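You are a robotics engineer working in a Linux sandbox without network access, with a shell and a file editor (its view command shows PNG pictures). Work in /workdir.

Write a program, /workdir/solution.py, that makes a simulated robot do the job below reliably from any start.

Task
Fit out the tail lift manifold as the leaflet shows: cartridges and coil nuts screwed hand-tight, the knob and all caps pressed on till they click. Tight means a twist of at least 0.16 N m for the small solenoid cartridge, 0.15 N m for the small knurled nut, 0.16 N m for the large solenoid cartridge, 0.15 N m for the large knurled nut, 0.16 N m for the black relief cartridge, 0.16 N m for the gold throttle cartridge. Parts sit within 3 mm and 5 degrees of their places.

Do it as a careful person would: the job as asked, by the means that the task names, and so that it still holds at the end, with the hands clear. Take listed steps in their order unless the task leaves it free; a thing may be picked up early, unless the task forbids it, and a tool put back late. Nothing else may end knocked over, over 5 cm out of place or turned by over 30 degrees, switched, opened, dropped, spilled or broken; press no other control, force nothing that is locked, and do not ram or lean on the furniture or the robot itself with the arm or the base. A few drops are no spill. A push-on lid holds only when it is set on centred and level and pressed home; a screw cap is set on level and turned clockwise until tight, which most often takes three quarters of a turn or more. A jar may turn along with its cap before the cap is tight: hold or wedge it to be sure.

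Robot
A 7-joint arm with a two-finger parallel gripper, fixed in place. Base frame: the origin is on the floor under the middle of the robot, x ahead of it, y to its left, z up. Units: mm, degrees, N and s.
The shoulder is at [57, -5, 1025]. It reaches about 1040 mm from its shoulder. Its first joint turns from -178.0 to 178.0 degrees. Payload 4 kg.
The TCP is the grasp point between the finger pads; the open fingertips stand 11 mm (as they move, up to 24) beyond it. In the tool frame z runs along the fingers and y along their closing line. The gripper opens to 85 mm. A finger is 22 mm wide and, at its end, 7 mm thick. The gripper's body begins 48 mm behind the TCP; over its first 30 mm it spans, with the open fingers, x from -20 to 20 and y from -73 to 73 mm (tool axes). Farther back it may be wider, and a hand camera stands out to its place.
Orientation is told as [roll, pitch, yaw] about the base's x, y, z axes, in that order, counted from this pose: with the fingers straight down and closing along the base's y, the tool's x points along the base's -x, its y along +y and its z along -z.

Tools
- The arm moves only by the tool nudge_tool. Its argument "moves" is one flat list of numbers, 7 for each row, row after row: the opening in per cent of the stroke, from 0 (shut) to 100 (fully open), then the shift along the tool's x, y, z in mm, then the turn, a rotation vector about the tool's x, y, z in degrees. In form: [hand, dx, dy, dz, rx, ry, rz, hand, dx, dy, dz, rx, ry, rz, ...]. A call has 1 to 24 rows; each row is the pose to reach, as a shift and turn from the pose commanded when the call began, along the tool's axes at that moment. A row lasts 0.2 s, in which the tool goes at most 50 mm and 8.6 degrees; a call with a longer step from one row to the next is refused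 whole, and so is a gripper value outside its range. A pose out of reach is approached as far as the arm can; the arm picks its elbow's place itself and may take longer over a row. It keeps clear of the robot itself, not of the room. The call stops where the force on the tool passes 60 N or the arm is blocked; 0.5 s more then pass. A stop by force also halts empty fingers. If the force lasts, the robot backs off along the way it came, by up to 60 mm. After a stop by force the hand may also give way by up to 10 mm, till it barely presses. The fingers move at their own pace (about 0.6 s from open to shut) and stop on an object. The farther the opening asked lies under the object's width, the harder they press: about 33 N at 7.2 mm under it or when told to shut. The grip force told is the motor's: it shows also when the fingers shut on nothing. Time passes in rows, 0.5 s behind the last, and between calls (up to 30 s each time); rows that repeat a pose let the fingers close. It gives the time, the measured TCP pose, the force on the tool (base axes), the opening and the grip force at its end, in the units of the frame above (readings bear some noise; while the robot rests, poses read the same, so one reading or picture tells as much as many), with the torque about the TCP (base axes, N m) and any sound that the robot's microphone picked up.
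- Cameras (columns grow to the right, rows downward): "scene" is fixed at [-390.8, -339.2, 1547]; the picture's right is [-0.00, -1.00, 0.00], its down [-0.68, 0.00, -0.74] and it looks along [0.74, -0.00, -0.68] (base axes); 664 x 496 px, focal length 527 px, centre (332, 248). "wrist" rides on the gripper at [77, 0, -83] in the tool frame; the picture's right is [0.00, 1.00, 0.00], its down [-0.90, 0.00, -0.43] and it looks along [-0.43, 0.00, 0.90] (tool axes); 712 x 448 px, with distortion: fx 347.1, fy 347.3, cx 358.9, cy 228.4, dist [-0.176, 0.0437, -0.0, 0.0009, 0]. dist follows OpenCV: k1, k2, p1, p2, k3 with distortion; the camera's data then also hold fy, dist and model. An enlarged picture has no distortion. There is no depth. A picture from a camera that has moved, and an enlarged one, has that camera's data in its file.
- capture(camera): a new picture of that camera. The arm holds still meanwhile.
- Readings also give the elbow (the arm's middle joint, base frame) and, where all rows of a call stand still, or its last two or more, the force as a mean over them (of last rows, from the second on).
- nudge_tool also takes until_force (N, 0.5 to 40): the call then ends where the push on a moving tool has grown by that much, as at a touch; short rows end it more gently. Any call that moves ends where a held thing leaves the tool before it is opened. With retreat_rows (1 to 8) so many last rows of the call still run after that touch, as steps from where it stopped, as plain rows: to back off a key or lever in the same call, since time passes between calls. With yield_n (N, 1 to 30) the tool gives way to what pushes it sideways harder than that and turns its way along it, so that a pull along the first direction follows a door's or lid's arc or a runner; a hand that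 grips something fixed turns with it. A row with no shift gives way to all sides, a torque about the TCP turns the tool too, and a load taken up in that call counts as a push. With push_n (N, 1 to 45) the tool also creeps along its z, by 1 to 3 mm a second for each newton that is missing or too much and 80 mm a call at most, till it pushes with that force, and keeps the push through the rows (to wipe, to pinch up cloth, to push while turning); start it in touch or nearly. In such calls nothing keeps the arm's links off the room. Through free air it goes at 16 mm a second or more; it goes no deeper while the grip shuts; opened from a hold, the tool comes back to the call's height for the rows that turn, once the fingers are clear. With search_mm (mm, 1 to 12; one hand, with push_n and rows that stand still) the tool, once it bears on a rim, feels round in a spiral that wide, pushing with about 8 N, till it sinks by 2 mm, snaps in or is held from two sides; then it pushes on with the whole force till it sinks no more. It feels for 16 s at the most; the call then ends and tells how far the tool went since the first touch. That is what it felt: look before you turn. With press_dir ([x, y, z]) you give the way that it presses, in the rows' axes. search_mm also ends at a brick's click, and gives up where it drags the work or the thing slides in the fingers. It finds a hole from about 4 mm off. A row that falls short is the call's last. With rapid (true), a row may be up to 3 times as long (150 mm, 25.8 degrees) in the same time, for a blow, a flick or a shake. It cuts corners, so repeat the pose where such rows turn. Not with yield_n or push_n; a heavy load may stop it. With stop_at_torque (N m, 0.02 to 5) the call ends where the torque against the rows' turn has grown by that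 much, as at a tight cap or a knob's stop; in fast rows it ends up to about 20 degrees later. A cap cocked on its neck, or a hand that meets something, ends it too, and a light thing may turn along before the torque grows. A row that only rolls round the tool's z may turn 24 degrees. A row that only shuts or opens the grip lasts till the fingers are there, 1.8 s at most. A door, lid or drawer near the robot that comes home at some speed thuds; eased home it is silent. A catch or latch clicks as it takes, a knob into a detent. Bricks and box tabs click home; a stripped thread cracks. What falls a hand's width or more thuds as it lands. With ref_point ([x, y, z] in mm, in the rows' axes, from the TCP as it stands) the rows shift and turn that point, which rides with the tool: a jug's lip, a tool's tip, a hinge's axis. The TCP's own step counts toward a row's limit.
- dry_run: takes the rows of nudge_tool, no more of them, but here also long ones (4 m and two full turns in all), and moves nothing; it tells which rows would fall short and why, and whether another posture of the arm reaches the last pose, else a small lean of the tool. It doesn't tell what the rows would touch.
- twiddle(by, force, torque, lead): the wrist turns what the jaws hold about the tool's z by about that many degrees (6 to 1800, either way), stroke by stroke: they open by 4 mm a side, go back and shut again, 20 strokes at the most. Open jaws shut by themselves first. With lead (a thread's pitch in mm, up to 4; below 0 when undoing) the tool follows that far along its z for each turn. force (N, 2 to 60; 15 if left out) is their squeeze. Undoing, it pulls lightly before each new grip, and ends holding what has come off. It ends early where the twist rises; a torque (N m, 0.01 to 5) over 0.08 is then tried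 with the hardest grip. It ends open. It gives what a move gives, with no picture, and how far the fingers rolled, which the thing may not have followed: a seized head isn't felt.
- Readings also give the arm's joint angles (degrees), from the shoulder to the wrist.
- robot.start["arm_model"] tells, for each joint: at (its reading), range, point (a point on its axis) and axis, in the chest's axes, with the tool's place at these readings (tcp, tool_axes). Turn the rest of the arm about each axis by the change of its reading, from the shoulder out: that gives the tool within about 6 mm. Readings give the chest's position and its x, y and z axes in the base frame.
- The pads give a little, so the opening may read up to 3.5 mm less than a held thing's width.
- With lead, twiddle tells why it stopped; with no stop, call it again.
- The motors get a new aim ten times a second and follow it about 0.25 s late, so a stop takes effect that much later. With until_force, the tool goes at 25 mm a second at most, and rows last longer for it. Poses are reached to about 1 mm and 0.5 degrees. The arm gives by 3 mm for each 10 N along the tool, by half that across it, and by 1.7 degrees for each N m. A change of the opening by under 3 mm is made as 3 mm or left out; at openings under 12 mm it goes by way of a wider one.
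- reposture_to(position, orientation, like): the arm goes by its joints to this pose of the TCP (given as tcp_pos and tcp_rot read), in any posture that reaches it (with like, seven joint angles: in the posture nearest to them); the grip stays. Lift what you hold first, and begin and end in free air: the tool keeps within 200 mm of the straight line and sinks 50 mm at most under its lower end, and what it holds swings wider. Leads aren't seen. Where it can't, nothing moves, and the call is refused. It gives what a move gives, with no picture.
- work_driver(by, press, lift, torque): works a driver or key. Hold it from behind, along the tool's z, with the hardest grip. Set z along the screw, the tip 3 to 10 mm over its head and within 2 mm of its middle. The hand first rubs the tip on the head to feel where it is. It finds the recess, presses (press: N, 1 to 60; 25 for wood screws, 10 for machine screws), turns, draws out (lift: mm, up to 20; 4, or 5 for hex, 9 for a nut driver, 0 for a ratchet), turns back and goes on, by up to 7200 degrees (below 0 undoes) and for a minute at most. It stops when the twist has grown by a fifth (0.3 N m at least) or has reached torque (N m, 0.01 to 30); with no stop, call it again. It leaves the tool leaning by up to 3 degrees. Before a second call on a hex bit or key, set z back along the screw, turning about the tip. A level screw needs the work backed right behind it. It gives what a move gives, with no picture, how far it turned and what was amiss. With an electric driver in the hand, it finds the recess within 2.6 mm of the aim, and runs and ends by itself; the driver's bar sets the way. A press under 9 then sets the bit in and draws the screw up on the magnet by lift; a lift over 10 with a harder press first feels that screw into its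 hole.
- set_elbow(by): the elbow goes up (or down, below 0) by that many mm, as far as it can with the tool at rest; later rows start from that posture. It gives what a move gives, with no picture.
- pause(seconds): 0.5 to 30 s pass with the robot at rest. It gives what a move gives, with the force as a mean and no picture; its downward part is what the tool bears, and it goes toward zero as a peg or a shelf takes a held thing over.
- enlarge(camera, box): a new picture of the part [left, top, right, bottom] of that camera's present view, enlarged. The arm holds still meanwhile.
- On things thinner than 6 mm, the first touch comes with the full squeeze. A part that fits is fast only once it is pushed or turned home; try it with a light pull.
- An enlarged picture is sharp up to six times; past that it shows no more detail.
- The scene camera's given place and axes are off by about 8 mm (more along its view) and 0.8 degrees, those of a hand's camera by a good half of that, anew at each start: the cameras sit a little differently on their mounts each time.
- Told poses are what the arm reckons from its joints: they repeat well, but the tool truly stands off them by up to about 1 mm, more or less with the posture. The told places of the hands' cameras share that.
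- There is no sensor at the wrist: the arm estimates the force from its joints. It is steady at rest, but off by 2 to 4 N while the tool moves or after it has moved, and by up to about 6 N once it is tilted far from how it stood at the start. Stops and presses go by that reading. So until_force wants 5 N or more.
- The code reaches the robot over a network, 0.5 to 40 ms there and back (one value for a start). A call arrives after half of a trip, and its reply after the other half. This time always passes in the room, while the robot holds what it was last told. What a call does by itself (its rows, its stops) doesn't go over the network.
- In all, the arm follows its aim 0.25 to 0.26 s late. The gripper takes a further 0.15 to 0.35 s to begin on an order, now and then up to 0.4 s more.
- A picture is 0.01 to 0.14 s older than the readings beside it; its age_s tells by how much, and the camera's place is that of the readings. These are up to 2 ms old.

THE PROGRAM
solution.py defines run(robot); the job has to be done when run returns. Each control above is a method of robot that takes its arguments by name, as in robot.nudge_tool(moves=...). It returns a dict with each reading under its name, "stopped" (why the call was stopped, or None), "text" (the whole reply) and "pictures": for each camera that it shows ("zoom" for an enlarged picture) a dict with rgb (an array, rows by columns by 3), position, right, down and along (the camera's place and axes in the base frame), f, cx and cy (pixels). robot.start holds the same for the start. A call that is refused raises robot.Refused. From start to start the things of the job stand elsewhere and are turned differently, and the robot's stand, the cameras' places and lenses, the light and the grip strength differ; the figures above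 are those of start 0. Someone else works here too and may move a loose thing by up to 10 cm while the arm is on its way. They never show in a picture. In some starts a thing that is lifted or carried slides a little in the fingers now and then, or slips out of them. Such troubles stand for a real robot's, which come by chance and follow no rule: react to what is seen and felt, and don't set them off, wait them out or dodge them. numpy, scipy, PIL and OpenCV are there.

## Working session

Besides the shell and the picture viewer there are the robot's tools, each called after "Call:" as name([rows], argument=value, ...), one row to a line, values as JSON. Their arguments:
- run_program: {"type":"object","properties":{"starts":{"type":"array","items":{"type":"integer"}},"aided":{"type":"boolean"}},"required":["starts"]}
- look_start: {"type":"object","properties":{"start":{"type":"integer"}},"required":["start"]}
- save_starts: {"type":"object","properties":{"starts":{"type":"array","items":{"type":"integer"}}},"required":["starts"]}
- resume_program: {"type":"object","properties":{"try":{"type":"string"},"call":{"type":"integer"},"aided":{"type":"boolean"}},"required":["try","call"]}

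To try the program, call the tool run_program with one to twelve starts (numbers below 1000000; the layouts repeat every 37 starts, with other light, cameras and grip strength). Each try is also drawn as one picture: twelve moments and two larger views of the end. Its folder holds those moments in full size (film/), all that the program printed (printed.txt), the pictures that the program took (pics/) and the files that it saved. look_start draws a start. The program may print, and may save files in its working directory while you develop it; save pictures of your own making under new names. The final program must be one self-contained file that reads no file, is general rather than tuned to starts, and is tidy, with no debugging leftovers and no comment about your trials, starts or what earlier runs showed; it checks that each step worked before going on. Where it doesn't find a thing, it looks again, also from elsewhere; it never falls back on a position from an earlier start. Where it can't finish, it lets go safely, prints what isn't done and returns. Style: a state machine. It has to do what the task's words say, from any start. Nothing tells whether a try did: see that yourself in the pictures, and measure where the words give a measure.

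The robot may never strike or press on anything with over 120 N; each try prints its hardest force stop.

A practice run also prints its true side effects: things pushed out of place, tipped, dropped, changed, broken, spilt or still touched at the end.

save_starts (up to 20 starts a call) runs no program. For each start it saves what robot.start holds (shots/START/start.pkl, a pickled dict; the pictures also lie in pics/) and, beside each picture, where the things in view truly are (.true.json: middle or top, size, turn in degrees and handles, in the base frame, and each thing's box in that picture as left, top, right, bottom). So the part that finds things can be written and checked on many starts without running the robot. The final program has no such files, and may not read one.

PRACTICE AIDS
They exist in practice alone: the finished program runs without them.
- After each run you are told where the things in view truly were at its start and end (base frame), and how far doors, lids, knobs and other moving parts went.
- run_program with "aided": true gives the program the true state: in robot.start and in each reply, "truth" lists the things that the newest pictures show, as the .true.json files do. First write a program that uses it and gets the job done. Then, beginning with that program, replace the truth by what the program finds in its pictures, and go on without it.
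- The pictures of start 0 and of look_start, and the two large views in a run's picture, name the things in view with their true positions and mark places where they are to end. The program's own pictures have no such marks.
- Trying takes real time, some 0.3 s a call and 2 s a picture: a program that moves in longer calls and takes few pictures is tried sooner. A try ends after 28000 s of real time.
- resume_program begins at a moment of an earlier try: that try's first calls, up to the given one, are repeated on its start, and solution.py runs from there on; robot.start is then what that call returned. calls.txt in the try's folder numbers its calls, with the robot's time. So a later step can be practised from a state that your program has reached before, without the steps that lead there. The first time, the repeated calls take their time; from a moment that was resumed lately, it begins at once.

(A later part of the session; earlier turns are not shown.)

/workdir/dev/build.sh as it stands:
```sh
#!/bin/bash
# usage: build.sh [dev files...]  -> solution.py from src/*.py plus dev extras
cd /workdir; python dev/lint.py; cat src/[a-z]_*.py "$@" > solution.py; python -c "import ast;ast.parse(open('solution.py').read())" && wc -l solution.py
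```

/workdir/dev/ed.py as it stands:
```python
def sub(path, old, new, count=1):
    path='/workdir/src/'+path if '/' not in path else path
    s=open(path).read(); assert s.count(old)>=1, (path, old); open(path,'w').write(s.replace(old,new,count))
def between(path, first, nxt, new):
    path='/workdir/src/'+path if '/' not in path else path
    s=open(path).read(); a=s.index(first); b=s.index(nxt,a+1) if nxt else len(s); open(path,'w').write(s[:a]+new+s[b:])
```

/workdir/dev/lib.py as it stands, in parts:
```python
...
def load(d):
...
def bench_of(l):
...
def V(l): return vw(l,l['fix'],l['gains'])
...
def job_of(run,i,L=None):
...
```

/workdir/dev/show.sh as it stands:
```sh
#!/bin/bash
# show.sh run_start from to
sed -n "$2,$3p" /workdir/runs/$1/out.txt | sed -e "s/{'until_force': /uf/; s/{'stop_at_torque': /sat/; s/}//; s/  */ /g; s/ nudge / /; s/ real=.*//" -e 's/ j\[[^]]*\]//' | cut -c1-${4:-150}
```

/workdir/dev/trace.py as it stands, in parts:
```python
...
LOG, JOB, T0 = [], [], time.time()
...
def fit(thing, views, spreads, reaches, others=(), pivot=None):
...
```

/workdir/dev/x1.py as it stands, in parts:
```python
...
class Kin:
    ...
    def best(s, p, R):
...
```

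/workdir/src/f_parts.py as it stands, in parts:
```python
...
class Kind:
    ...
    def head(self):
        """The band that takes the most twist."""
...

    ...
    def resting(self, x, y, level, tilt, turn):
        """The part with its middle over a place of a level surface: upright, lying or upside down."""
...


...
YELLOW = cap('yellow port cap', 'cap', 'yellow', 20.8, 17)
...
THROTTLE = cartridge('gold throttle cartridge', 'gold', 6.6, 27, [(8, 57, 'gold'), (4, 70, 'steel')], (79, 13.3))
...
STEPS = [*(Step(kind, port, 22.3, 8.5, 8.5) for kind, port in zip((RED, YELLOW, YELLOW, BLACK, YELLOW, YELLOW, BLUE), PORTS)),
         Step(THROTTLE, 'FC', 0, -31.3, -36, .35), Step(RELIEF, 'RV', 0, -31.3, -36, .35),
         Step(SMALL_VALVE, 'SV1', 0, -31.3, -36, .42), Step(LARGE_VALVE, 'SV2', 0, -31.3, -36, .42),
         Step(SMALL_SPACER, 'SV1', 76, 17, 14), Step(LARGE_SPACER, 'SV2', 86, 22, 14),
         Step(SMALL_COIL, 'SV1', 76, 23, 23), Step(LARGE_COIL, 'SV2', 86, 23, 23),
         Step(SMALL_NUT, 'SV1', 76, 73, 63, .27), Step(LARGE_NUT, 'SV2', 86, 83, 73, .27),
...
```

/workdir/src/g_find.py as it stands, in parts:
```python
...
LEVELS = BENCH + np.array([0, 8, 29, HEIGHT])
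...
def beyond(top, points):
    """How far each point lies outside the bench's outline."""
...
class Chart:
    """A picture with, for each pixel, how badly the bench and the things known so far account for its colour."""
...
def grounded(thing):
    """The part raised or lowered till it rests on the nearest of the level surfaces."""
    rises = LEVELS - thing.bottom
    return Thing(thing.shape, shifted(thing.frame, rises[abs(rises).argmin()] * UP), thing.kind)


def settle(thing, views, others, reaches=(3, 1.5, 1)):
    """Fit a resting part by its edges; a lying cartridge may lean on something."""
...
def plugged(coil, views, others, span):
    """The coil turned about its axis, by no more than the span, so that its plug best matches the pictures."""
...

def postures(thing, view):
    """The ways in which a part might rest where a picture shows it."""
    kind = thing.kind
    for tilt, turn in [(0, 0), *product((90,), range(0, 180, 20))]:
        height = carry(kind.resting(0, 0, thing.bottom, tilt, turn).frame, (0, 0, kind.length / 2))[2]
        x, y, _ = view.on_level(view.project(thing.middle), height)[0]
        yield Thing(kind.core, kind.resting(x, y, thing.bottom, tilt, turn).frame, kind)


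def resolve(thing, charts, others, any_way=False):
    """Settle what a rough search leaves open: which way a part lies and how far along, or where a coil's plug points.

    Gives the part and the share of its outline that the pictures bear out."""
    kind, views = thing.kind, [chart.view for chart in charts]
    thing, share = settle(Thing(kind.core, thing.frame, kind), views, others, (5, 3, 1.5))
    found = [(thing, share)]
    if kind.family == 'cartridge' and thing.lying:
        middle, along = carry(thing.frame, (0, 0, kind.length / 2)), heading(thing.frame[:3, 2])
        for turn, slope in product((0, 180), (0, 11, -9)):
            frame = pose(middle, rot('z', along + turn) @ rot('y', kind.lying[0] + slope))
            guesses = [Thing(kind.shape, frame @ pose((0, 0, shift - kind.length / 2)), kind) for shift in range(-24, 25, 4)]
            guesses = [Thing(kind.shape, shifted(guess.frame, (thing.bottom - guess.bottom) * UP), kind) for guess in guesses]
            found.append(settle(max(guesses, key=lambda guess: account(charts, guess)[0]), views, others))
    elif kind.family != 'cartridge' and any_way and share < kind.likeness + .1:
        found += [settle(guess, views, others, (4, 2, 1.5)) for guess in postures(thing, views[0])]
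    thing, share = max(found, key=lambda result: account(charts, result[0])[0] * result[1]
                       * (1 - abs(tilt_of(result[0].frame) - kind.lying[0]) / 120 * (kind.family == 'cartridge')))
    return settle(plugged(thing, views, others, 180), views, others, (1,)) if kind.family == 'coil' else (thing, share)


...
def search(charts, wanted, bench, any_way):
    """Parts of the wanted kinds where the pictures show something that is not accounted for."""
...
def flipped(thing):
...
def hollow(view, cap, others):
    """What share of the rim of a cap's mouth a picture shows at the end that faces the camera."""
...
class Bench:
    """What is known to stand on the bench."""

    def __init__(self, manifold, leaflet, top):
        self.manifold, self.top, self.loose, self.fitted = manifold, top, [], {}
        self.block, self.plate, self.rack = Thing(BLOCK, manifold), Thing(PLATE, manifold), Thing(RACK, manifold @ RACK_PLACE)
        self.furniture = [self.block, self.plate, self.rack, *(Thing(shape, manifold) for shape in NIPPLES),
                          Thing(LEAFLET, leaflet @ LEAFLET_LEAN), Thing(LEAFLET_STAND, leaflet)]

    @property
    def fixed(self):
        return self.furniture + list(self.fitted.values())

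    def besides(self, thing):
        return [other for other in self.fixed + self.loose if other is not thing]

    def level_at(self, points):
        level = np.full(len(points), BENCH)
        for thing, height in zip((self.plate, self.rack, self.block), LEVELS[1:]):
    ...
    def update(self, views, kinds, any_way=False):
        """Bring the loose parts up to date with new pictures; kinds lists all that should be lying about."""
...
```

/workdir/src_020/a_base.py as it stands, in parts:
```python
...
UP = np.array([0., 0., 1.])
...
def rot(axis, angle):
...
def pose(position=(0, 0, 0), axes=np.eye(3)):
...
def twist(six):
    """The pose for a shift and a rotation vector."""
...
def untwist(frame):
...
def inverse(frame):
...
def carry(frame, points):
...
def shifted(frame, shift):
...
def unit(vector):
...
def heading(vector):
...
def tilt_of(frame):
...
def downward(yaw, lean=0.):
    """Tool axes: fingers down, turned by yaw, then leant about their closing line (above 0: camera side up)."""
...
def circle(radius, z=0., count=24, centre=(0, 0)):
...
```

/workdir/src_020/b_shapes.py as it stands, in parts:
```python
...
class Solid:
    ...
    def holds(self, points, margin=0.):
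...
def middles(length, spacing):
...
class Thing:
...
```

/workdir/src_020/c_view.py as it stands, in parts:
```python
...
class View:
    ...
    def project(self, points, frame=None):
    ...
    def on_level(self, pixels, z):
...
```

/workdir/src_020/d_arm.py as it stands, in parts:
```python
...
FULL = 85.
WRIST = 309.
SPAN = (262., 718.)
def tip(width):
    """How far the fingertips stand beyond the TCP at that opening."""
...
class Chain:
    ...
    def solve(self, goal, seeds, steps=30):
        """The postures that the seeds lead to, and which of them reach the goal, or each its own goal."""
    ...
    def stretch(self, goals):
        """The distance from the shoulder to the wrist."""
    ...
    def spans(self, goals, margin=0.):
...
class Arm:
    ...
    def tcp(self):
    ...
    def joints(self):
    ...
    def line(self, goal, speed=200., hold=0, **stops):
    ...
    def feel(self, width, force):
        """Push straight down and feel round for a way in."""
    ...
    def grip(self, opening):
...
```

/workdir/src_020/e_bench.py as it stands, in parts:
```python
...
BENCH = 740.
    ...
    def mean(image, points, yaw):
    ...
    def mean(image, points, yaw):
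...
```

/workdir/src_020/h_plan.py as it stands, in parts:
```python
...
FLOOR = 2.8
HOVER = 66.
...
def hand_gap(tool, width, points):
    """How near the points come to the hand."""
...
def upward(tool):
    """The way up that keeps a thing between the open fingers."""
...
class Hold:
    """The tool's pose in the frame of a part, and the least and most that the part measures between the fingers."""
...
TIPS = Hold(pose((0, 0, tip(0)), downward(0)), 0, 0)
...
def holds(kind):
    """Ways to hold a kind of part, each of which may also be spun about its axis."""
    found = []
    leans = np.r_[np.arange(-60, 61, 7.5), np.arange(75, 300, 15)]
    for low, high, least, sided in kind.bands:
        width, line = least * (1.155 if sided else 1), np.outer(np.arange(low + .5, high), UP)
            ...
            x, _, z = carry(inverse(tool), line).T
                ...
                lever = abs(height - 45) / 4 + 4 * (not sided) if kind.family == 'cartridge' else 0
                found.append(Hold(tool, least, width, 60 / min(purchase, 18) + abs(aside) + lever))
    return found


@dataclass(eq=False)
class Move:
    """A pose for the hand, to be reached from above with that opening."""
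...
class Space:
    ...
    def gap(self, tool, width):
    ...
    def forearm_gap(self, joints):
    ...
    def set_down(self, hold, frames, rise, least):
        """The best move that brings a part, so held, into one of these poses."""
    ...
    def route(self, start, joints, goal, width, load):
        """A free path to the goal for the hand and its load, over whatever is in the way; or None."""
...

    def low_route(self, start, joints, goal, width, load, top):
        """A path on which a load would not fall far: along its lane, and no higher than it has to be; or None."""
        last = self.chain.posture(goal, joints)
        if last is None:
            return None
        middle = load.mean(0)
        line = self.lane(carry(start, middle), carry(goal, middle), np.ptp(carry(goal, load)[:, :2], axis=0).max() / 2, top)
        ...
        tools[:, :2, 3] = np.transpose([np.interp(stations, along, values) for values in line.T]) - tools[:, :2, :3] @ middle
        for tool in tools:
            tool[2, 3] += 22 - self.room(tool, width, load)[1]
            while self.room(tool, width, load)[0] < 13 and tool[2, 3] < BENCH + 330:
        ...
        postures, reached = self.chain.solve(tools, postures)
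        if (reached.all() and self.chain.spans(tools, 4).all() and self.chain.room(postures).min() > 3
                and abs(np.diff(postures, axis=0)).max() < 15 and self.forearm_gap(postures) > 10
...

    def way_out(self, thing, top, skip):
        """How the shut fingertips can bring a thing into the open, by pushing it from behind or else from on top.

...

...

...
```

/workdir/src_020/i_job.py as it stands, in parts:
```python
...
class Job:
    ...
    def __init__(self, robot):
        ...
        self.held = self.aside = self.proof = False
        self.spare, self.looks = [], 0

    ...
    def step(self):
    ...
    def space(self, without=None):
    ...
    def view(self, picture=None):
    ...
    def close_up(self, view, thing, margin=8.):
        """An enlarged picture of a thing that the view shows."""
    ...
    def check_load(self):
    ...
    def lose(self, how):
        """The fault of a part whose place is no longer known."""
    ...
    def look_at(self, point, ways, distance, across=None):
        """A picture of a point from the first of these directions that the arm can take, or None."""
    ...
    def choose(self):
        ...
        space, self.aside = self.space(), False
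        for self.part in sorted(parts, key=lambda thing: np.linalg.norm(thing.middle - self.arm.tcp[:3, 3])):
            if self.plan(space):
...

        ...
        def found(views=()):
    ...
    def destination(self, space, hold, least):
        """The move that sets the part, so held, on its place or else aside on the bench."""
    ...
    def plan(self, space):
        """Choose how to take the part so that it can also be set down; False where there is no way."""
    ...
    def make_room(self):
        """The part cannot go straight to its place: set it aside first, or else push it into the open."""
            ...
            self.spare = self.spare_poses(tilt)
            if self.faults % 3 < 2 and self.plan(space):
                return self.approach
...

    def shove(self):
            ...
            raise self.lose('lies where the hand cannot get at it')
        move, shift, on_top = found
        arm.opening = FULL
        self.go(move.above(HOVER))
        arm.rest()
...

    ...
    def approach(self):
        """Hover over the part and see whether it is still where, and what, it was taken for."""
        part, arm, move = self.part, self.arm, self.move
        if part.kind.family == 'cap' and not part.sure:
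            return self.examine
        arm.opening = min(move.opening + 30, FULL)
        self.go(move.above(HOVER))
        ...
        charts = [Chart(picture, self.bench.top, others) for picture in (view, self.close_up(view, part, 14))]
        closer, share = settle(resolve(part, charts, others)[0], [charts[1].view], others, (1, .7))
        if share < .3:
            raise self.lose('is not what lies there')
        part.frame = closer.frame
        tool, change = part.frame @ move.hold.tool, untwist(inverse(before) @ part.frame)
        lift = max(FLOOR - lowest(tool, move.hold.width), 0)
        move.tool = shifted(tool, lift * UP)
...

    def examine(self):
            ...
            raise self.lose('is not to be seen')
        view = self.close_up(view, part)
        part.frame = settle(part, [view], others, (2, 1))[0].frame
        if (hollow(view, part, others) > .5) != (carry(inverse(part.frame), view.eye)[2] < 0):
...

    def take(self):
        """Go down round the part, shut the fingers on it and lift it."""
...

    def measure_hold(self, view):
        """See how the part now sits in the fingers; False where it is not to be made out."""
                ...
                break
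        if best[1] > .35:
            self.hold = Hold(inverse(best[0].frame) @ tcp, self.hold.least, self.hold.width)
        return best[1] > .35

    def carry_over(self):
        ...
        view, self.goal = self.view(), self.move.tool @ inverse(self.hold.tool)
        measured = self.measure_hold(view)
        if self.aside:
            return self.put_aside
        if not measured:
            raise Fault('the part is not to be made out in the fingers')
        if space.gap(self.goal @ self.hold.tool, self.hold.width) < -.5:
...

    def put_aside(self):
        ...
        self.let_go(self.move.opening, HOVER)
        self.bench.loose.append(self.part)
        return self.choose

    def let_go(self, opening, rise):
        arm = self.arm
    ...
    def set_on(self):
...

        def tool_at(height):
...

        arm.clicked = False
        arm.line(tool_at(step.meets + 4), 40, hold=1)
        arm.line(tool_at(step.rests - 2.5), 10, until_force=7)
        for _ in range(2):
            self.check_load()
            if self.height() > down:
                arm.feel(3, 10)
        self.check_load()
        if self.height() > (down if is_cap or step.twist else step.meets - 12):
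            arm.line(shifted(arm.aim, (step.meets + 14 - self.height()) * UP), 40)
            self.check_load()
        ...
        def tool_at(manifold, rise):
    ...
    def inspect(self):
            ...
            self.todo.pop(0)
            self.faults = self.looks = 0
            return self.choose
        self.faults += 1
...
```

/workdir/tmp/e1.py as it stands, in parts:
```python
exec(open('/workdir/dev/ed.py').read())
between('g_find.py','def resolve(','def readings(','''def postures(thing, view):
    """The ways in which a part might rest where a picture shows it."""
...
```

```bash
cd /workdir && export OMP_NUM_THREADS=1 OPENBLAS_NUM_THREADS=1 && cat > tmp/e2.py <<'EOF'
exec(open('/workdir/dev/ed.py').read())
sub('b_shapes.py','''    @property
    def lying(self):''','''    def meets(self, other, depth=1.):
        """Whether it lies deeper than that inside another thing."""
        if np.linalg.norm(self.middle - other.middle) > self.shape.radius + other.shape.radius:
            return False
        points = carry(inverse(other.frame), self.cloud)
        return any(solid.holds(points, -depth).any() for solid in other.shape.solids)

    def moved(self, shift):
        return Thing(self.shape, shifted(self.frame, shift), self.kind)

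    @property
    def lying(self):''')
between('g_find.py','def postures(','def resolve(','''def postures(thing, view, others):
    """The ways in which a part might rest where a picture shows it: on the level, or on what stands there."""
    kind, level = thing.kind, grounded(thing).bottom
    for tilt, turn in [(0, 0), *product((90,), range(0, 180, 20))]:
        height = carry(kind.resting(0, 0, level, tilt, turn).frame, (0, 0, kind.length / 2))[2]
        x, y, _ = view.on_level(view.project(thing.middle), height)[0]
        guess = Thing(kind.core, kind.resting(x, y, level, tilt, turn).frame, kind)
        yield guess
        perches = (guess.moved(rise * unit(view.eye - guess.middle)) for rise in range(0, 30, 2))
        perch = next((perch for perch in perches if not any(perch.meets(other) for other in others)), guess)
        if perch.bottom > level + 3:
            yield perch


''')
sub('g_find.py',"for guess in postures(thing, views[0])]","for guess in postures(thing, views[0], others)]")
sub('g_find.py','''    return settle(plugged(thing, views, others, 180), views''','''    if any_way and share < kind.likeness and len(views) > 1:
        askew, better = fit(thing, views, (2, 2, 3, 8, 8, 8), (4, 3, 2, 1.5), others)
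        if better > share + .15 and askew.bottom > BENCH - 2:
            thing, share = askew, better
    return settle(plugged(thing, views, others, 180), views''')
sub('g_find.py','''    return Thing(thing.shape, shifted(thing.frame, rises[abs(rises).argmin()] * UP), thing.kind)''','''    return thing.moved(rises[abs(rises).argmin()] * UP)''')
sub('g_find.py','''            guesses = [Thing(kind.shape, shifted(guess.frame, (thing.bottom - guess.bottom) * UP), kind) for guess in guesses]''','''            guesses = [guess.moved((thing.bottom - guess.bottom) * UP) for guess in guesses]''')

# holds across the ends
sub('h_plan.py','''                found.append(Hold(tool, least, width, 60 / min(purchase, 18) + abs(aside) + lever))
''','''                found.append(Hold(tool, least, width, 60 / min(purchase, 18) + abs(aside) + lever))
    for depth in (6, 3, -2) if kind.length < FULL - 12 else ():
        tool = pose((0, 0, kind.length / 2), rot('x', 90)) @ pose((0, 0, depth - tip(kind.length)))
        if depth > 0 or kind.family != 'cartridge':
            found.append(Hold(tool, kind.length, kind.length, 20 - depth))
''')
between('h_plan.py','    def way_out(',None,'''    def handiness(self, thing):
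        """How much room a plain grip from above would have round a part, up to 5 mm."""
        low, high, least, _ = thing.kind.head
        x, y, _ = carry(thing.frame, (0, 0, (low + high) / 2))
        yaws = heading(thing.frame[:3, 2]) + np.array([0, 180]) if thing.lying else range(0, 360, 30)
        tools = [pose((x, y, thing.bottom + 6 + tip(least)), downward(yaw)) for yaw in yaws]
        return max(min(self.gap(tool, least + 14), 5) if self.chain.spans(tool, 15) else 0 for tool in tools)

    def way_out(self, thing, top, skip):
        """How the shut fingertips can bring a thing into the open, by pushing it from behind or else from on top.

        Gives their move down, their shift from there and whether they are on top; or None."""
        kind, cloud = thing.kind, thing.cloud
        crown = carry(thing.frame, (0, 0, (kind.head[0] + kind.head[1]) / 2))
        crown[2] = cloud[np.linalg.norm((cloud - crown)[:, :2], axis=1) < 13, 2].max()

        def merit(shift):
            room = np.array([np.minimum(self.tree.query(cloud[::3] + share * shift)[0], 45) for share in middles(8, 1)])
            reach = np.linalg.norm((crown + shift - self.chain.shoulder)[:2])
            return (10 * self.handiness(thing.moved(shift)) + room[-1].mean() / 2 + 12 * min(room.min(), 4)
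                    - np.linalg.norm(shift) / 6 - max(abs(reach - 520) - 130, 0) / 2 - max(beyond(top, crown + shift) + 70, 0))

        ways = [max(((merit(way * length), *way * length) for length in (15, 25, 40, 60, 90, 130))) for way in circle(1)]
        shifts = [np.array(way[1:]) for way in sorted(ways, reverse=True)[skip:skip + 9]]
        for first, on_top, rank in product((0, 3, 6), (False, True), range(3)):
            way, length = unit(shifts[first + rank]), min(np.linalg.norm(shifts[first + rank]), 50)
            x, y, _ = ((cloud - crown) @ rot('z', heading(way))).T
            behind = np.r_[crown[:2], thing.bottom] + way * (x[abs(y) < 15].min() - 17)
            spots = [(crown if on_top else behind + (FLOOR + 1 + abs(lean) / 5) * UP, lean) for lean in (0, 12, -12, 25, -25)]
            frames = [pose(spot, rot('z', heading(way) + yaw) @ rot('y', lean))
                      for spot, lean in spots for yaw in range(0, 360, 30 if on_top else 90)]
            shift = way * (length if on_top else length + 8)
            clear = [frame for frame in frames if (on_top or hand_gap(frame @ TIPS.tool, 0, cloud) > 2)
                     and self.chain.spans(shifted(frame, shift) @ TIPS.tool, 5)
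                     and all(self.gap(shifted(frame, share * shift) @ TIPS.tool, 0) > 2 for share in (.3, .6, 1))]
            move = clear and self.set_down(TIPS, clear, HOVER, 1.5)
            if move:
                return move, shift, on_top
        return None
''')
sub('i_job.py','''        for self.part in sorted(parts, key=lambda thing: np.linalg.norm(thing.middle - self.arm.tcp[:3, 3])):''','''        parts = [thing for thing in parts if thing.bottom > LEVELS[-1] - 5] or parts
        for self.part in sorted(parts, key=lambda thing: np.linalg.norm(thing.middle - self.arm.tcp[:3, 3])):''')
sub('i_job.py','''            if self.faults % 3 < 2 and self.plan(space):''','''            if self.asides < 4 and self.plan(space):''')
sub('i_job.py','''        self.spare, self.looks = [], 0''','''        self.spare, self.looks, self.asides = [], 0, 0''')
sub('i_job.py','''            self.faults = self.looks = 0
''','''            self.faults = self.looks = self.asides = 0
''')
sub('i_job.py','''        move, shift, on_top = found
''','''        move, shift, on_top = found
        self.asides = 0
''')
sub('i_job.py','''        part, arm, move = self.part, self.arm, self.move
        arm.grip(move.opening)
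''','''        part, arm, move = self.part, self.arm, self.move
        self.asides += self.aside
        arm.grip(move.opening)
''')
sub('i_job.py','''        closer, share = settle(resolve(part, charts, others)[0], [charts[1].view], others, (1, .7))
        if share < .3:
            raise self.lose('is not what lies there')
        part.frame = closer.frame
        tool, change = part.frame @ move.hold.tool, untwist(inverse(before) @ part.frame)
''','''        closer, share = settle(resolve(part, charts, others, True)[0], [charts[1].view], others, (1, .7))
        if share < .3:
            raise self.lose('is not what lies there')
        part.frame = closer.frame
        tool, change = part.frame @ move.hold.tool, untwist(inverse(before) @ part.frame)
        part.sure &= tilt_of(twist(change)) < 30
''')
between('i_job.py','''        view = self.close_up(view, part)
''','    def take(','''        close = self.close_up(view, part)
        part.frame = resolve(part, [Chart(picture, self.bench.top, others) for picture in (view, close)], others, True)[0].frame
        eye = carry(inverse(part.frame), view.eye)
        if (hollow(close, part, others) > .5) != (eye[2] < 0):
            part.frame = flipped(part).frame
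        self.looks += 1
        part.sure = abs(unit(eye)[2]) > .38 or self.looks > 2
        return self.choose

''')
sub('i_job.py','''        if best[1] > .35:
            self.hold = Hold(inverse(best[0].frame) @ tcp, self.hold.least, self.hold.width)
        return best[1] > .35
''','''        if best[1] < (kind.likeness if self.faults < 3 else .35):
            return False
        self.hold = Hold(inverse(best[0].frame) @ tcp, self.hold.least, self.hold.width)
        return True
''')
sub('i_job.py','''        measured = self.measure_hold(view)
        if self.aside:
            return self.put_aside
        if not measured:
''','''        self.part.sure = self.measure_hold(view)
        if self.aside:
            return self.put_aside
        if not self.part.sure:
''')
sub('i_job.py','''        self.bench.loose.append(self.part)
        return self.choose

    def let_go''','''        if not self.part.sure:
            raise self.lose('was put down as it hung in the fingers')
        self.bench.loose.append(self.part)
        return self.choose

    def let_go''')
sub('i_job.py','''        for _ in range(2):
            self.check_load()
            if self.height() > down:
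                arm.feel(3, 10)
        self.check_load()
        if self.height() > (down if is_cap or step.twist else step.meets - 12):
''','''        for _ in range(2):
            self.check_load()
            if self.height() > down and not astray():
                arm.feel(3, 10)
        self.check_load()
        if astray() or self.height() > (down if is_cap or step.twist else step.meets - 12):
''')
sub('i_job.py','''        arm.clicked = False
        arm.line(tool_at(step.meets + 4), 40, hold=1)''','''        def astray():
            return np.linalg.norm((arm.tcp - tool_at(0))[:2, 3]) > 4.5

        arm.clicked = False
        arm.line(tool_at(step.meets + 4), 40, hold=1)''')
EOF
python tmp/e2.py; dev/build.sh dev/trace.py; cat > tmp/t3.py <<'EOF'
exec(open('/workdir/dev/lib.py').read())
def tryplan(run,i,L,name=None):
    J=job_of(run,i,L); Mi=inverse(J.manifold); t0=time.time()
    if name: J.part=min((t for t in J.bench.loose if t.kind.name==name),key=lambda t:np.linalg.norm(t.middle-J.manifold[:3,3]))
    print(run,i,J.part.kind.name,carry(Mi,J.part.middle),'head',heading(Mi[:3,:3]@J.part.frame[:3,2]),'tilt',tilt_of(J.part.frame),end=' ')
    J.aside=False; d=J.plan(J.space()); s=None if d else J.make_room().__name__
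    print('direct',d,s,J.move and (round(J.move.cost,1),J.move.hold.width,round(180-tilt_of(J.move.tool))),end=' ')
    w=J.space(without=J.part).way_out(J.part,J.bench.top,0); print('shove',w and (Mi[:3,:3]@w[1],w[2]),'%.1fs'%(time.time()-t0))
L=load('/workdir/runs/020_start5')
for i,l in enumerate(L):
    if l['tag']=='shove' and i%4==0: tryplan('020_start5',i,L)
L=load('/workdir/runs/020_start3')
l=L[51]; b=bench_of(L[50]); b.update([V(L[50]),V(L[51])],[s.kind for s in STEPS[2:]],True); print([(t.kind.name,t.middle,tilt_of(t.frame),heading(t.frame[:3,2]),t.share) for t in b.loose if t.kind is YELLOW],[(t['centre'],t['yaw'],t['tilt']) for t in l['truth'] if t['name']==YELLOW.name])
tryplan('020_start3',52,L,YELLOW.name); tryplan('020_start3',79,L,YELLOW.name)
EOF
python tmp/t3.py
```

```text
unused []
unknown attrs set()
2304 solution.py
020_start5 64 gold throttle cartridge [ 52.25  79.45 -54.98] head 168.33678168331875 tilt 79.70286922640581 direct False shove None shove (array([19.95, 34.67,  0.  ]), True) 7.6s
020_start5 68 gold throttle cartridge [ 14.69  79.14 -54.48] head 162.40549367650772 tilt 90.42578888026965 direct False shove None shove (array([-43.34,  24.94,   0.  ]), True) 7.1s
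020_start5 72 gold throttle cartridge [-42.98  86.52 -54.97] head 160.60604022846417 tilt 79.79010251039946 direct False shove None shove (array([-23.  ,  -0.03,   0.  ]), False) 5.5s
020_start5 76 gold throttle cartridge [-86.95  79.53 -54.85] head 158.25266342215087 tilt 79.84816511112064 direct False shove None shove (array([43.27, 25.06,  0.  ]), True) 5.6s
020_start5 80 gold throttle cartridge [-10.67 111.42 -54.87] head 160.31746222306484 tilt 78.55092815006455 direct False shove None shove (array([-7.52, 12.98,  0.  ]), True) 4.6s
020_start5 84 gold throttle cartridge [-65.62 106.78 -55.02] head 135.40568868255423 tilt 79.13569201340607 direct False approach (np.float64(36.2), 31.185000000000002, 4) shove (array([ 7.48, 13.  ,  0.  ]), True) 3.6s
020_start5 88 gold throttle cartridge [-68.26  89.08 -54.95] head 143.79889923133993 tilt 78.64013262759308 direct False shove None shove (array([-58.  ,  -0.08,   0.  ]), False) 4.4s
[('yellow port cap', array([ 184.45, -756.99,  748.48]), 0.0, 0.0, 1.0), ('yellow port cap', array([ 156.82, -661.85,  748.59]), 0.0, 0.0, 1.0), ('yellow port cap', array([ 442.91, -374.76,  818.39]), 89.99999999999999, 134.73022540973565, 0.9612403100775194)] [([443.0, -374.0, 819.0], -134.0, 91), ([485.0, -330.0, 825.0], -121.0, 0)]
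020_start3 52 yellow port cap [-18.55 -32.24  10.38] head 89.77852564741536 tilt 89.99999999999999 direct False approach (np.float64(17.7), np.float64(17.0), 0) shove (array([ 13.01, -48.28,   0.  ]), True) 3.1s
020_start3 79 yellow port cap [-18.69 -32.75  10.37] head 86.2311445428013 tilt 89.99999999999999 direct False approach (np.float64(23.9), np.float64(17.0), 0) shove None 4.5s
```

```bash
cd /workdir && export OMP_NUM_THREADS=1 OPENBLAS_NUM_THREADS=1 && cat > tmp/t4.py <<'EOF'
exec(open('/workdir/dev/lib.py').read())
L=load('/workdir/runs/020_start5'); J=job_of('020_start5',72,L); Mi=inverse(J.manifold); sp=J.space(without=J.part)
print(untwist(Mi@J.bench.furniture[-1].frame), carry(Mi,J.arm.chain.shoulder))
p=carry(Mi,J.part.middle)
for y in range(150,70,-8): print(y,' '.join('%3.0f'%sp.handiness(J.part.moved(J.manifold[:3,:3]@(x-p[0],y-p[1],0))) for x in range(-200,201,20)))
print([(t.kind.name,carry(Mi,t.middle).round()) for t in J.bench.loose if carry(Mi,t.middle)[1]>60])
for l in L[:20]:
    print([(carry(Mi,t['centre']).round(),t['yaw']) for t in l['truth'] or [] if t['name']==THROTTLE.name],end='')
EOF
python tmp/t4.py
```

```text
[ 11.86 162.73 -68.    -0.    -0.     1.2 ] [-109.01 -563.59  216.9 ]
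150   0   0   0   0   0   0   0   0   0   0   0   0   0   0   0   0   0   0   0   0   0
142   0   0   0   0   0   0   0   0   0   0   0   0   0   0   0   0   0   0   0   0   0
134   0   0   0   0  -2  -2  -2   0   0   0   0   0   0   0   0   0   0   0   0   0   0
126  -1  -0  -1  -1  -1  -1  -1  -0  -0   0   1   0   0   0   0   0   0   0   0   0   0
118   4   4  -1  -1  -2  -2  -2  -2  -2  -2  -2  -2  -2   0   0   0   0   0   0   0   0
110   5   5  -1  -1  -2  -2  -2  -2  -2  -2  -2  -2  -2  -2  -2   0   0   0   0   0   0
102   5   5  -1  -2  -2  -2  -2  -2  -2  -2  -2  -2  -2  -2  -2  -2   0   0   0   0   0
94   5   2  -1  -2  -2  -2  -2  -2  -2  -2  -2  -2  -2  -2  -2  -2  -2   0   0   0   0
86   5  -1  -1  -2  -2  -2  -2  -2  -2  -2  -2  -2  -2  -2  -2  -2  -2  -2   0   0   0
78   5  -1  -1  -2  -2  -2  -2  -2  -2  -2  -2  -2  -2  -2  -2  -2  -2  -2  -2   0   0
[('large valve coil', array([-144.,   99.,  -42.])), ('gold throttle cartridge', array([-43.,  87., -55.])), ('small solenoid cartridge', array([-271.,  210.,  -54.]))]
[(array([ 52.,  79., -55.]), 123.0)][(array([ 52.,  79., -55.]), 123.0)][(array([ 52.,  79., -55.]), 123.0)][(array([ 52.,  79., -55.]), 123.0)][(array([ 52.,  79., -55.]), 123.0)][(array([ 52.,  79., -55.]), 123.0)][(array([ 52.,  79., -55.]), 123.0)][(array([ 52.,  79., -55.]), 123.0)][(array([ 52.,  79., -55.]), 123.0)][(array([ 52.,  79., -55.]), 123.0)][(array([ 52.,  79., -55.]), 123.0)][(array([ 52.,  79., -55.]), 123.0)][(array([ 52.,  79., -55.]), 123.0)][(array([ 52.,  79., -55.]), 123.0)][(array([ 52.,  79., -55.]), 123.0)][(array([ 52.,  79., -55.]), 123.0)][(array([ 52.,  79., -55.]), 123.0)][(array([ 52.,  79., -55.]), 123.0)][(array([ 52.,  79., -55.]), 123.0)][(array([ 52.,  79., -55.]), 123.0)]
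```

```bash
cd /workdir && ls shots | wc -l; ls shots/5 shots/5/pics; python -c "
import json
for c in ('scene','wrist'):
    d=json.load(open('/workdir/shots/5/pics/000_%s.true.json'%c)); print(c,len(d)); 
    if c=='scene':
        for t in (d if isinstance(d,list) else d.get('things')): print({k:v for k,v in t.items() if k not in('box',)})
" | cut -c1-210; ls dev tmp | tr '\n' ' '
```

```text
37
shots/5:
pics
start.pkl

shots/5/pics:
000_scene.json
000_scene.png
000_scene.true.json
000_wrist.json
000_wrist.png
000_wrist.true.json
scene 2
{'name': 'small coil spacer', 'centre': [293.0, -395.0, 744.0], 'size': [25.0, 25.0, 9.0], 'yaw': 170.0, 'tilt': 0, 'foot_top_z': [740.0, 749.0]}
{'name': 'small valve coil', 'centre': [616.0, -112.0, 760.0], 'size': [37.0, 48.0, 40.0], 'yaw': -75.0, 'tilt': 0, 'foot_top_z': [740.0, 780.0]}
{'name': 'large coil spacer', 'centre': [318.0, -343.0, 744.0], 'size': [28.0, 28.0, 9.0], 'yaw': -51.0, 'tilt': 0, 'foot_top_z': [740.0, 749.0]}
{'name': 'large valve coil', 'centre': [553.0, -449.0, 765.0], 'size': [46.0, 57.0, 50.0], 'yaw': -159.0, 'tilt': 0, 'foot_top_z': [740.0, 790.0]}
{'name': 'small solenoid cartridge', 'centre': [722.0, -438.0, 753.0], 'size': [31.0, 27.0, 112.0], 'yaw': -145.0, 'tilt': 90, 'foot_top_z': [740.0, 767.0]}
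{'name': 'small knurled nut', 'centre': [718.0, -147.0, 747.0], 'size': [28.0, 28.0, 15.0], 'yaw': -179.0, 'tilt': 0, 'foot_top_z': [740.0, 755.0]}
{'name': 'large solenoid cartridge', 'centre': [483.0, -303.0, 758.0], 'size': [42.0, 36.0, 122.0], 'yaw': -69.0, 'tilt': 90, 'foot_top_z': [740.0, 776.0]}
{'name': 'large knurled nut', 'centre': [184.0, -413.0, 747.0], 'size': [31.0, 31.0, 15.0], 'yaw': 72.0, 'tilt': 0, 'foot_top_z': [740.0, 755.0]}
{'name': 'black relief cartridge', 'centre': [518.0, -161.0, 757.0], 'size': [37.0, 32.0, 84.0], 'yaw': 23.0, 'tilt': 80, 'foot_top_z': [734.0, 780.0]}
{'name': 'gold throttle cartridge', 'centre': [400.0, -574.0, 753.0], 'size': [31.0, 27.0, 70.0], 'yaw': 123.0, 'tilt': 79, 'foot_top_z': [733.0, 773.0]}
{'name': 'orange tamper cap', 'centre': [92.0, -729.0, 752.0], 'size': [24.0, 24.0, 39.0], 'yaw': 108.0, 'tilt': 90, 'foot_top_z': [740.0, 764.0]}
{'name': 'green throttle knob', 'centre': [164.0, -597.0, 749.0], 'size': [30.0, 30.0, 18.0], 'yaw': -164.0, 'tilt': 0, 'foot_top_z': [740.0, 758.0]}
{'name': 'red port cap', 'centre': [194.0, -649.0, 748.0], 'size': [24.0, 24.0, 17.0], 'yaw': -2.0, 'tilt': 0, 'foot_top_z': [740.0, 757.0]}
{'name': 'yellow port cap', 'centre': [264.0, -680.0, 748.0], 'size': [21.0, 21.0, 17.0], 'yaw': 174.0, 'tilt': 0, 'foot_top_z': [740.0, 757.0]}
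{'name': 'yellow port cap', 'centre': [163.0, -724.0, 748.0], 'size': [21.0, 21.0, 17.0], 'yaw': -90.0, 'tilt': 0, 'foot_top_z': [740.0, 757.0]}
{'name': 'black port cap', 'centre': [190.0, -806.0, 748.0], 'size': [17.0, 17.0, 17.0], 'yaw': 68.0, 'tilt': 0, 'foot_top_z': [740.0, 757.0]}
wrist 2
dev: build.sh ed.py faults.sh lib.py lint.py log.py ml.py mont.py pics.py r1.py r2.py show.sh t_find.py trace.py x0.py x1.py x2.py x3.py x4.py x5.py  tmp: a.png b.png ba.py cal0.npy col.pkl d1.py e1.py e2.py f0.png f1.png f10.png f13.png f17.png f2.png f26.png f29.png f3.png f33.png f8.png find.py loose.pkl m0.png m1.png m2.png m3.png m4.png man.pkl nl.py o1 o2 ortho.py p.py prof q.py q2.py q3.py stats.py t2.py t3.py t4.py t_c.py t_ov.py t_plan.py t_res.py top.py v1.py w.py 
```

```bash
cd /workdir && export OMP_NUM_THREADS=1 OPENBLAS_NUM_THREADS=1 && dev/show.sh 020_start8 752 790 150 | sed 's/ F\[.*//' ; sed -n 760,776p runs/020_start8/out.txt | grep -o 'j\[[^]]*\]' | tr '\n' ' '; grep -B8 'lane None' runs/020_start{5,8,10,21}/out.txt | grep -E 'pic |CARRY' | cut -c1-100
```

```text
CHOOSE small valve coil at SV1 t=1104
 plan small valve coil at [-395.99 196.99 -47.67] tilt 0 tooltilt 22 phi 22 tip [ 0.67 -1.16 18.02] w 37 open 53 cost 22.5 aside False
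APPROACH small valve coil at SV1 t=1104
 c505 1111s n24 p[-392.61 194.36 37.5 ] w85.3
 c506 1112s n1 p[-393.25 194.29 37.9 ] w85.3
 c507 1112s pause n0 p[-393.18 194.36 38. ] w85.3
 pic 119
 pic 120
 fit settle/approach [0.07 0.02 0.06 0. 0. 0. ] share 0.87
TAKE small valve coil at SV1 t=1112
 c510 1116s n1 p[-393.18 194.36 38. ] w53.3
 c511 1118s n4 p[-393.25 192.31 8. ] w53.3
 c512 1120s n7 uf8 p[-393.25 192.31 -25.2 ] w53.3
 pic 121
 fit settle/take [ 0.09 0.03 -0.33 0. 0. 0. ] share 0.74
 c514 1121s n3 uf7 p[-393.46 192.66 -28. ] w53.3
 c515 1122s n1 p[-393.67 192.88 -26.8 ] w34.3
 c516 1123s n2 uf20 p[-393.04 192.52 -20.4 ] w34.3
 c517 1124s n2 p[-393.46 191.96 -2.1 ] w34.3
CARRY_OVER small valve coil at SV1 t=1124
 lane None 0.2s
 c518 1127s n11 p[-335.13 96.4 332.5 ] w34.3
small valve coil at SV1: the arm finds no way there
RECOVER small valve coil at SV1 t=1127
UNLOAD small valve coil at SV1 t=1127
CARRY_OVER small valve coil at SV1 t=1127
 lane (65, 400) 0.2s
 c519 1133s n24 p[-409.61 -85.45 -2.8 ] w34.3
 c520 1135s n7 p[-459.37 -112.5 5.2 ] w34.3
 c521 1136s pause n0 p[-459.23 -112.5 5.4 ] w34.3
 pic 122
 pic 123
 fit measure_hold/carry_over [-1.39 0.18 0.84 -0.24 0.76 -0.24] share 0.58
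 fit measure_hold/carry_over [ 0.03 0.05 -0.08 -0.1 0.25 -0.17] share 0.81
PUT_ASIDE small valve coil at SV1 t=1136
 c524 1138s n7 uf7 p[-459.16 -111.58 -21.2 ] w34.3
 c525 1140s n15 uf6 p[-459.58 -111.01 -26.6 ] w34.3
 c526 1141s n1 p[-459.58 -111.01 -26.6 ] w46.8
 c527 1143s n6 p[-459.16 -110.3 39.6 ] w46.8
j[-23  71 -41  33  53  65 141] j[-23  72 -40  36  53  62 138] j[-23  75 -39  37  54  59 137] j[-23  75 -38  37  54  58 136] j[-23  75 -38  36  54  59 137] j[-23  74 -38  37  54  59 137] j[-23  73 -39  36  53  61 138] j[-24  46 -46  31  47  91 146] runs/020_start5/out.txt-    pic 111
runs/020_start5/out.txt-CARRY_OVER large solenoid cartridge at SV2 t=1022 real=850 cpu=220
runs/020_start8/out.txt-    pic 89
runs/020_start8/out.txt-CARRY_OVER small solenoid cartridge at SV1 t=720 real=567 cpu=107
runs/020_start8/out.txt-    pic 121
runs/020_start8/out.txt-CARRY_OVER small valve coil at SV1 t=1124 real=775 cpu=137
runs/020_start8/out.txt-    pic 160
runs/020_start8/out.txt-CARRY_OVER orange tamper cap at RV t=1720 real=1091 cpu=167
runs/020_start10/out.txt-    pic 84
runs/020_start10/out.txt-CARRY_OVER small solenoid cartridge at SV1 t=691 real=584 cpu=115
runs/020_start10/out.txt-    pic 160
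runs/020_start10/out.txt-CARRY_OVER orange tamper cap at RV t=1704 real=1100 cpu=171
runs/020_start21/out.txt-    pic 80
runs/020_start21/out.txt-CARRY_OVER black relief cartridge at RV t=566 real=550 cpu=115
```

```bash
cd /workdir && export OMP_NUM_THREADS=1 OPENBLAS_NUM_THREADS=1 && cat > tmp/t5.py <<'EOF'
exec(open('/workdir/dev/lib.py').read())
import re,inspect
src=open('/workdir/src/h_plan.py').read(); a=src.index('    def low_route'); b=src.index('    def handiness')
code='class S2(Space):\n'+src[a:b].replace("        if (reached.all()","        print('   reached',reached.mean(),'spans',self.chain.stretch(tools).round().astype(int)[::4],'room',self.chain.room(postures).min(),'jump',abs(np.diff(postures,axis=0)).max(),'fore',self.forearm_gap(postures),'gap',min(self.room(tool, width, load)[0] for tool in tools),'\\n   from',joints.round(),'to',last.round())\n        if (reached.all()").replace("        if last is None:\n","        if last is None:\n            print('   no last')\n")
exec(code)
for run,ids in (('020_start5',(111,)),('020_start8',(89,121,160)),('020_start10',(84,160)),('020_start21',(80,))):
    L=load('/workdir/runs/'+run)
    for i in ids:
        J=job_of(run,i,L); l=L[i]; k=J.part.kind
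        J.bench.loose.remove(J.part); J.held=True; tool=shifted(l['tcp'],-3*upward(l['tcp'])); w=min(kind.bands,key=lambda b:abs(b[2]+16-l['width']))[2] if (kind:=k) else 0
        J.hold=Hold(inverse(J.part.frame)@tool,w,w); start=shifted(tool,25*upward(tool)); joints=J.arm.chain.solve(start,[l['joints']])[0][0]
        J.aside=L[i+1]['tag']=='carry_over' and 'PUT' in re.search(r'pic %d\n.*?\n(SET_ON|PUT_ASIDE)'%(i+1),open('/workdir/runs/'+run+'/out.txt').read(),re.S).group(1) and (run,i)!=('020_start8',121)
        sp=J.space(); sp.__class__=S2
        if J.aside: goal=L[i+1]['tcp']
        else: m=J.destination(sp,J.hold,-.5); goal=shifted(m.tool,(J.step.meets+14-J.step.rests)*UP)
        print(run,i,k.name,J.aside,'goal stretch',J.arm.chain.stretch(goal))
        load_=carry(inverse(J.hold.tool),k.shape.cloud[::3])
        p=sp.low_route(start,joints,goal,w,load_,J.bench.top); r=sp.route(start,joints,goal,w,load_); print('   ->',bool(p),bool(r))
EOF
python tmp/t5.py
```

```text
020_start5 111 large solenoid cartridge False goal stretch 345.27293717762996
   reached 1.0 spans [299 253 229 224 233 264 295 321 345] room -2.066330922188115 jump 4.949819054415173 fore inf gap 14.424227878418455 
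   from [-66.  44. -31. 133.  -9. -30. -92.] to [-89.  42. -25. 125.  41. -37.   3.]
   -> False True
020_start8 89 small solenoid cartridge False goal stretch 621.5287949725493
   reached 1.0 spans [399 478 552 614 662 695 714 719 710 687 654] room -6.728026416351213 jump 4.929683484963846 fore inf gap 15.122510721439564 
   from [-24.  56. -44. 114.  96.  74.  28.] to [-62.  56. -10.  65. -32.  82. 126.]
   -> False True
020_start8 121 small valve coil False goal stretch 695.3989581849227
   reached 1.0 spans [694 682 669 656 659 678 694 704 721 719 697] room 5.178681037947115 jump 4.673906581068763 fore inf gap 17.128574518566005 
   from [-23.  73. -39.  36.  53.  61. 138.] to [-31.  58.   2.  37.   5. 107.  18.]
   -> False False
020_start8 160 orange tamper cap False goal stretch 629.7155694139249
   reached 1.0 spans [509 541 575 604 631 659 686 710 723 721 712 703 692 674 655 635] room 19.54627460343258 jump 4.16063085910821 fore inf gap 16.921615425335478 
   from [-114.   56.  -33.   94.   -8.   54.  -57.] to [-83.  59. -18.  63. -31.  86. 124.]
   -> False True
020_start10 84 small solenoid cartridge False goal stretch 407.2722770760407
   reached 1.0 spans [404 471 526 572 603 621 627 617 593 556 510 453] room 16.693259367034045 jump 5.95266428053003 fore inf gap 14.542018452429796 
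   from [-53.  54. -56. 116.  64.  76.   1.] to [-100.   48.  -37.  114.  -60.   40.  142.]
   -> True True
020_start10 160 orange tamper cap False goal stretch 560.9078891549043
   reached 1.0 spans [629 656 687 713 727 728 716 697 667 621 574] room 9.970969897299085 jump 4.488763006606121 fore inf gap 18.005320422153737 
   from [-120.   76.  -67.   61.   36.   70.   82.] to [-87.  53.  -1.  82. -51.  85. -40.]
   -> False True
020_start21 80 black relief cartridge False goal stretch 645.3919592645464
   reached 0.5757575757575758 spans [640 684 719 749 779 777 739 690 645] room -26.978177053342506 jump 36.309332091876655 fore inf gap 14.3582449868935 
   from [-65.  79. -68.  58.  33.  73.  86.] to [30. 58. 11. 59. 32. 84. 58.]
   -> False True
```

```bash
cd /workdir && export OMP_NUM_THREADS=1 OPENBLAS_NUM_THREADS=1 && cat > tmp/e3.py <<'EOF'
exec(open('/workdir/dev/ed.py').read())
between('h_plan.py','        for tool in tools:\n            tool[2, 3] += 22','    def handiness(','''        apart = abs(stations - stations[:, None])
        for _ in range(5):
            for tool in tools:
                tool[2, 3] += 22 - self.room(tool, width, load)[1]
                while self.room(tool, width, load)[0] < 13 and tool[2, 3] < BENCH + 330:
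                    tool[2, 3] += 10
            tools[[0, -1], 2, 3] = np.maximum(tools[[0, -1], 2, 3], (start[2, 3], goal[2, 3]))
            tools[:, 2, 3] = (tools[:, 2, 3] - 1.8 * np.maximum(apart - 13, 0)).max(1)
            stretch = self.chain.stretch(tools)
            over, under = ((excess - .8 * apart).max(1).clip(0) for excess in (stretch - SPAN[1] + 22, SPAN[0] + 22 - stretch))
            if self.chain.spans(tools, 12)[1:-1].all():
                break
            draws = (over - under).clip(-2 * apart[[0, -1]].min(0), 2 * apart[[0, -1]].min(0))
            tools = np.array([self.leant(tool, carry(tool, middle), draw) for tool, draw in zip(tools, draws)])
        postures, reached = self.chain.solve(tools, postures)
        if (reached.all() and self.chain.spans(tools).all() and self.chain.room(postures).min() > 3
                and abs(np.diff(postures, axis=0)).max() < 15 and self.forearm_gap(postures) > 10
                and min(self.room(tool, width, load)[0] for tool in tools) > 10):
            return [start, *tools, goal]
        return None

    def leant(self, tool, pivot, draw):
        """The pose leant about a point, so that the wrist comes that much nearer to the shoulder."""
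        wrist = carry(tool, (0, 0, -WRIST))
        axis = np.cross(wrist - pivot, unit(self.chain.shoulder - wrist))
        return twist(np.r_[pivot, np.degrees(draw * axis / max(axis @ axis, 1e4))]) @ shifted(tool, -pivot)

''')
EOF
python tmp/e3.py; sed -i 's/print(.   reached.,reached.mean(),.spans.,self.chain.stretch(tools).round().astype(int)\[::4\]/print("   reached",reached.mean(),"spans",self.chain.stretch(tools).round().astype(int)[::4]/; s/"spans"/\x27spans\x27/; s/"   reached"/\x27   reached\x27/' tmp/t5.py; python tmp/t5.py | grep -v from
```

```text
020_start5 111 large solenoid cartridge False goal stretch 345.27293717762996
   reached 1.0 spans [299 288 291 291 287 287 295 321 345] room 9.414508845439855 jump 5.319838571415261 fore inf gap 14.424227878418455 
   -> True True
020_start8 89 small solenoid cartridge False goal stretch 621.5287949725493
   reached 1.0 spans [399 478 552 614 662 688 696 695 695 683 653] room 2.7610872601045457 jump 4.929683484963846 fore inf gap 14.563041072497443 
   -> False True
020_start8 121 small valve coil False goal stretch 695.3989581849227
   reached 1.0 spans [694 682 669 656 659 678 694 696 696 696 697] room 9.516401752366335 jump 4.673906581068763 fore inf gap 17.593127886057864 
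   -> True False
020_start8 160 orange tamper cap False goal stretch 629.7155694139249
   reached 1.0 spans [509 541 575 604 631 659 686 696 696 696 696 696 692 674 655 635] room 29.075918937206154 jump 4.160629148055705 fore inf gap 16.921615425335478 
   -> True True
020_start10 84 small solenoid cartridge False goal stretch 407.2722770760407
   reached 1.0 spans [404 471 526 572 603 621 627 617 593 556 510 453] room 16.693259367034045 jump 5.95266428053003 fore inf gap 14.542018452429796 
   -> True True
020_start10 160 orange tamper cap False goal stretch 560.9078891549043
   reached 1.0 spans [629 656 687 696 695 695 696 696 667 621 574] room 19.425026933857055 jump 4.473391628202734 fore inf gap 17.740711212158203 
   -> True True
020_start21 80 black relief cartridge False goal stretch 645.3919592645464
   reached 1.0 spans [640 684 696 694 679 678 693 682 645] room 25.363470851487023 jump 4.800301174419644 fore inf gap 14.430190118194815 
   -> True True
```

```bash
cd /workdir && python - <<'EOF'
exec(open('/workdir/dev/ed.py').read())
between('/workdir/dev/trace.py',"    for y in (-.5, .2):","    bad = []","""    for x, d in ((-100, 190), (0, 190), (150, 170)):
        self.look_at(carry(self.manifold, (x, 0, 40)), [self.manifold[:3, :3] @ unit(np.array((u, y, 1))) for y in (-.3, -.6, 0) for u in (0, -.3, .3)], d)
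        for t in LOG[-1]['truth'] or []: seen[t['name'], tuple(t.get('centre', t.get('top', ())))] = t
""")
EOF
dev/build.sh dev/trace.py
```

```text
unused []
unknown attrs set()
2316 solution.py
```

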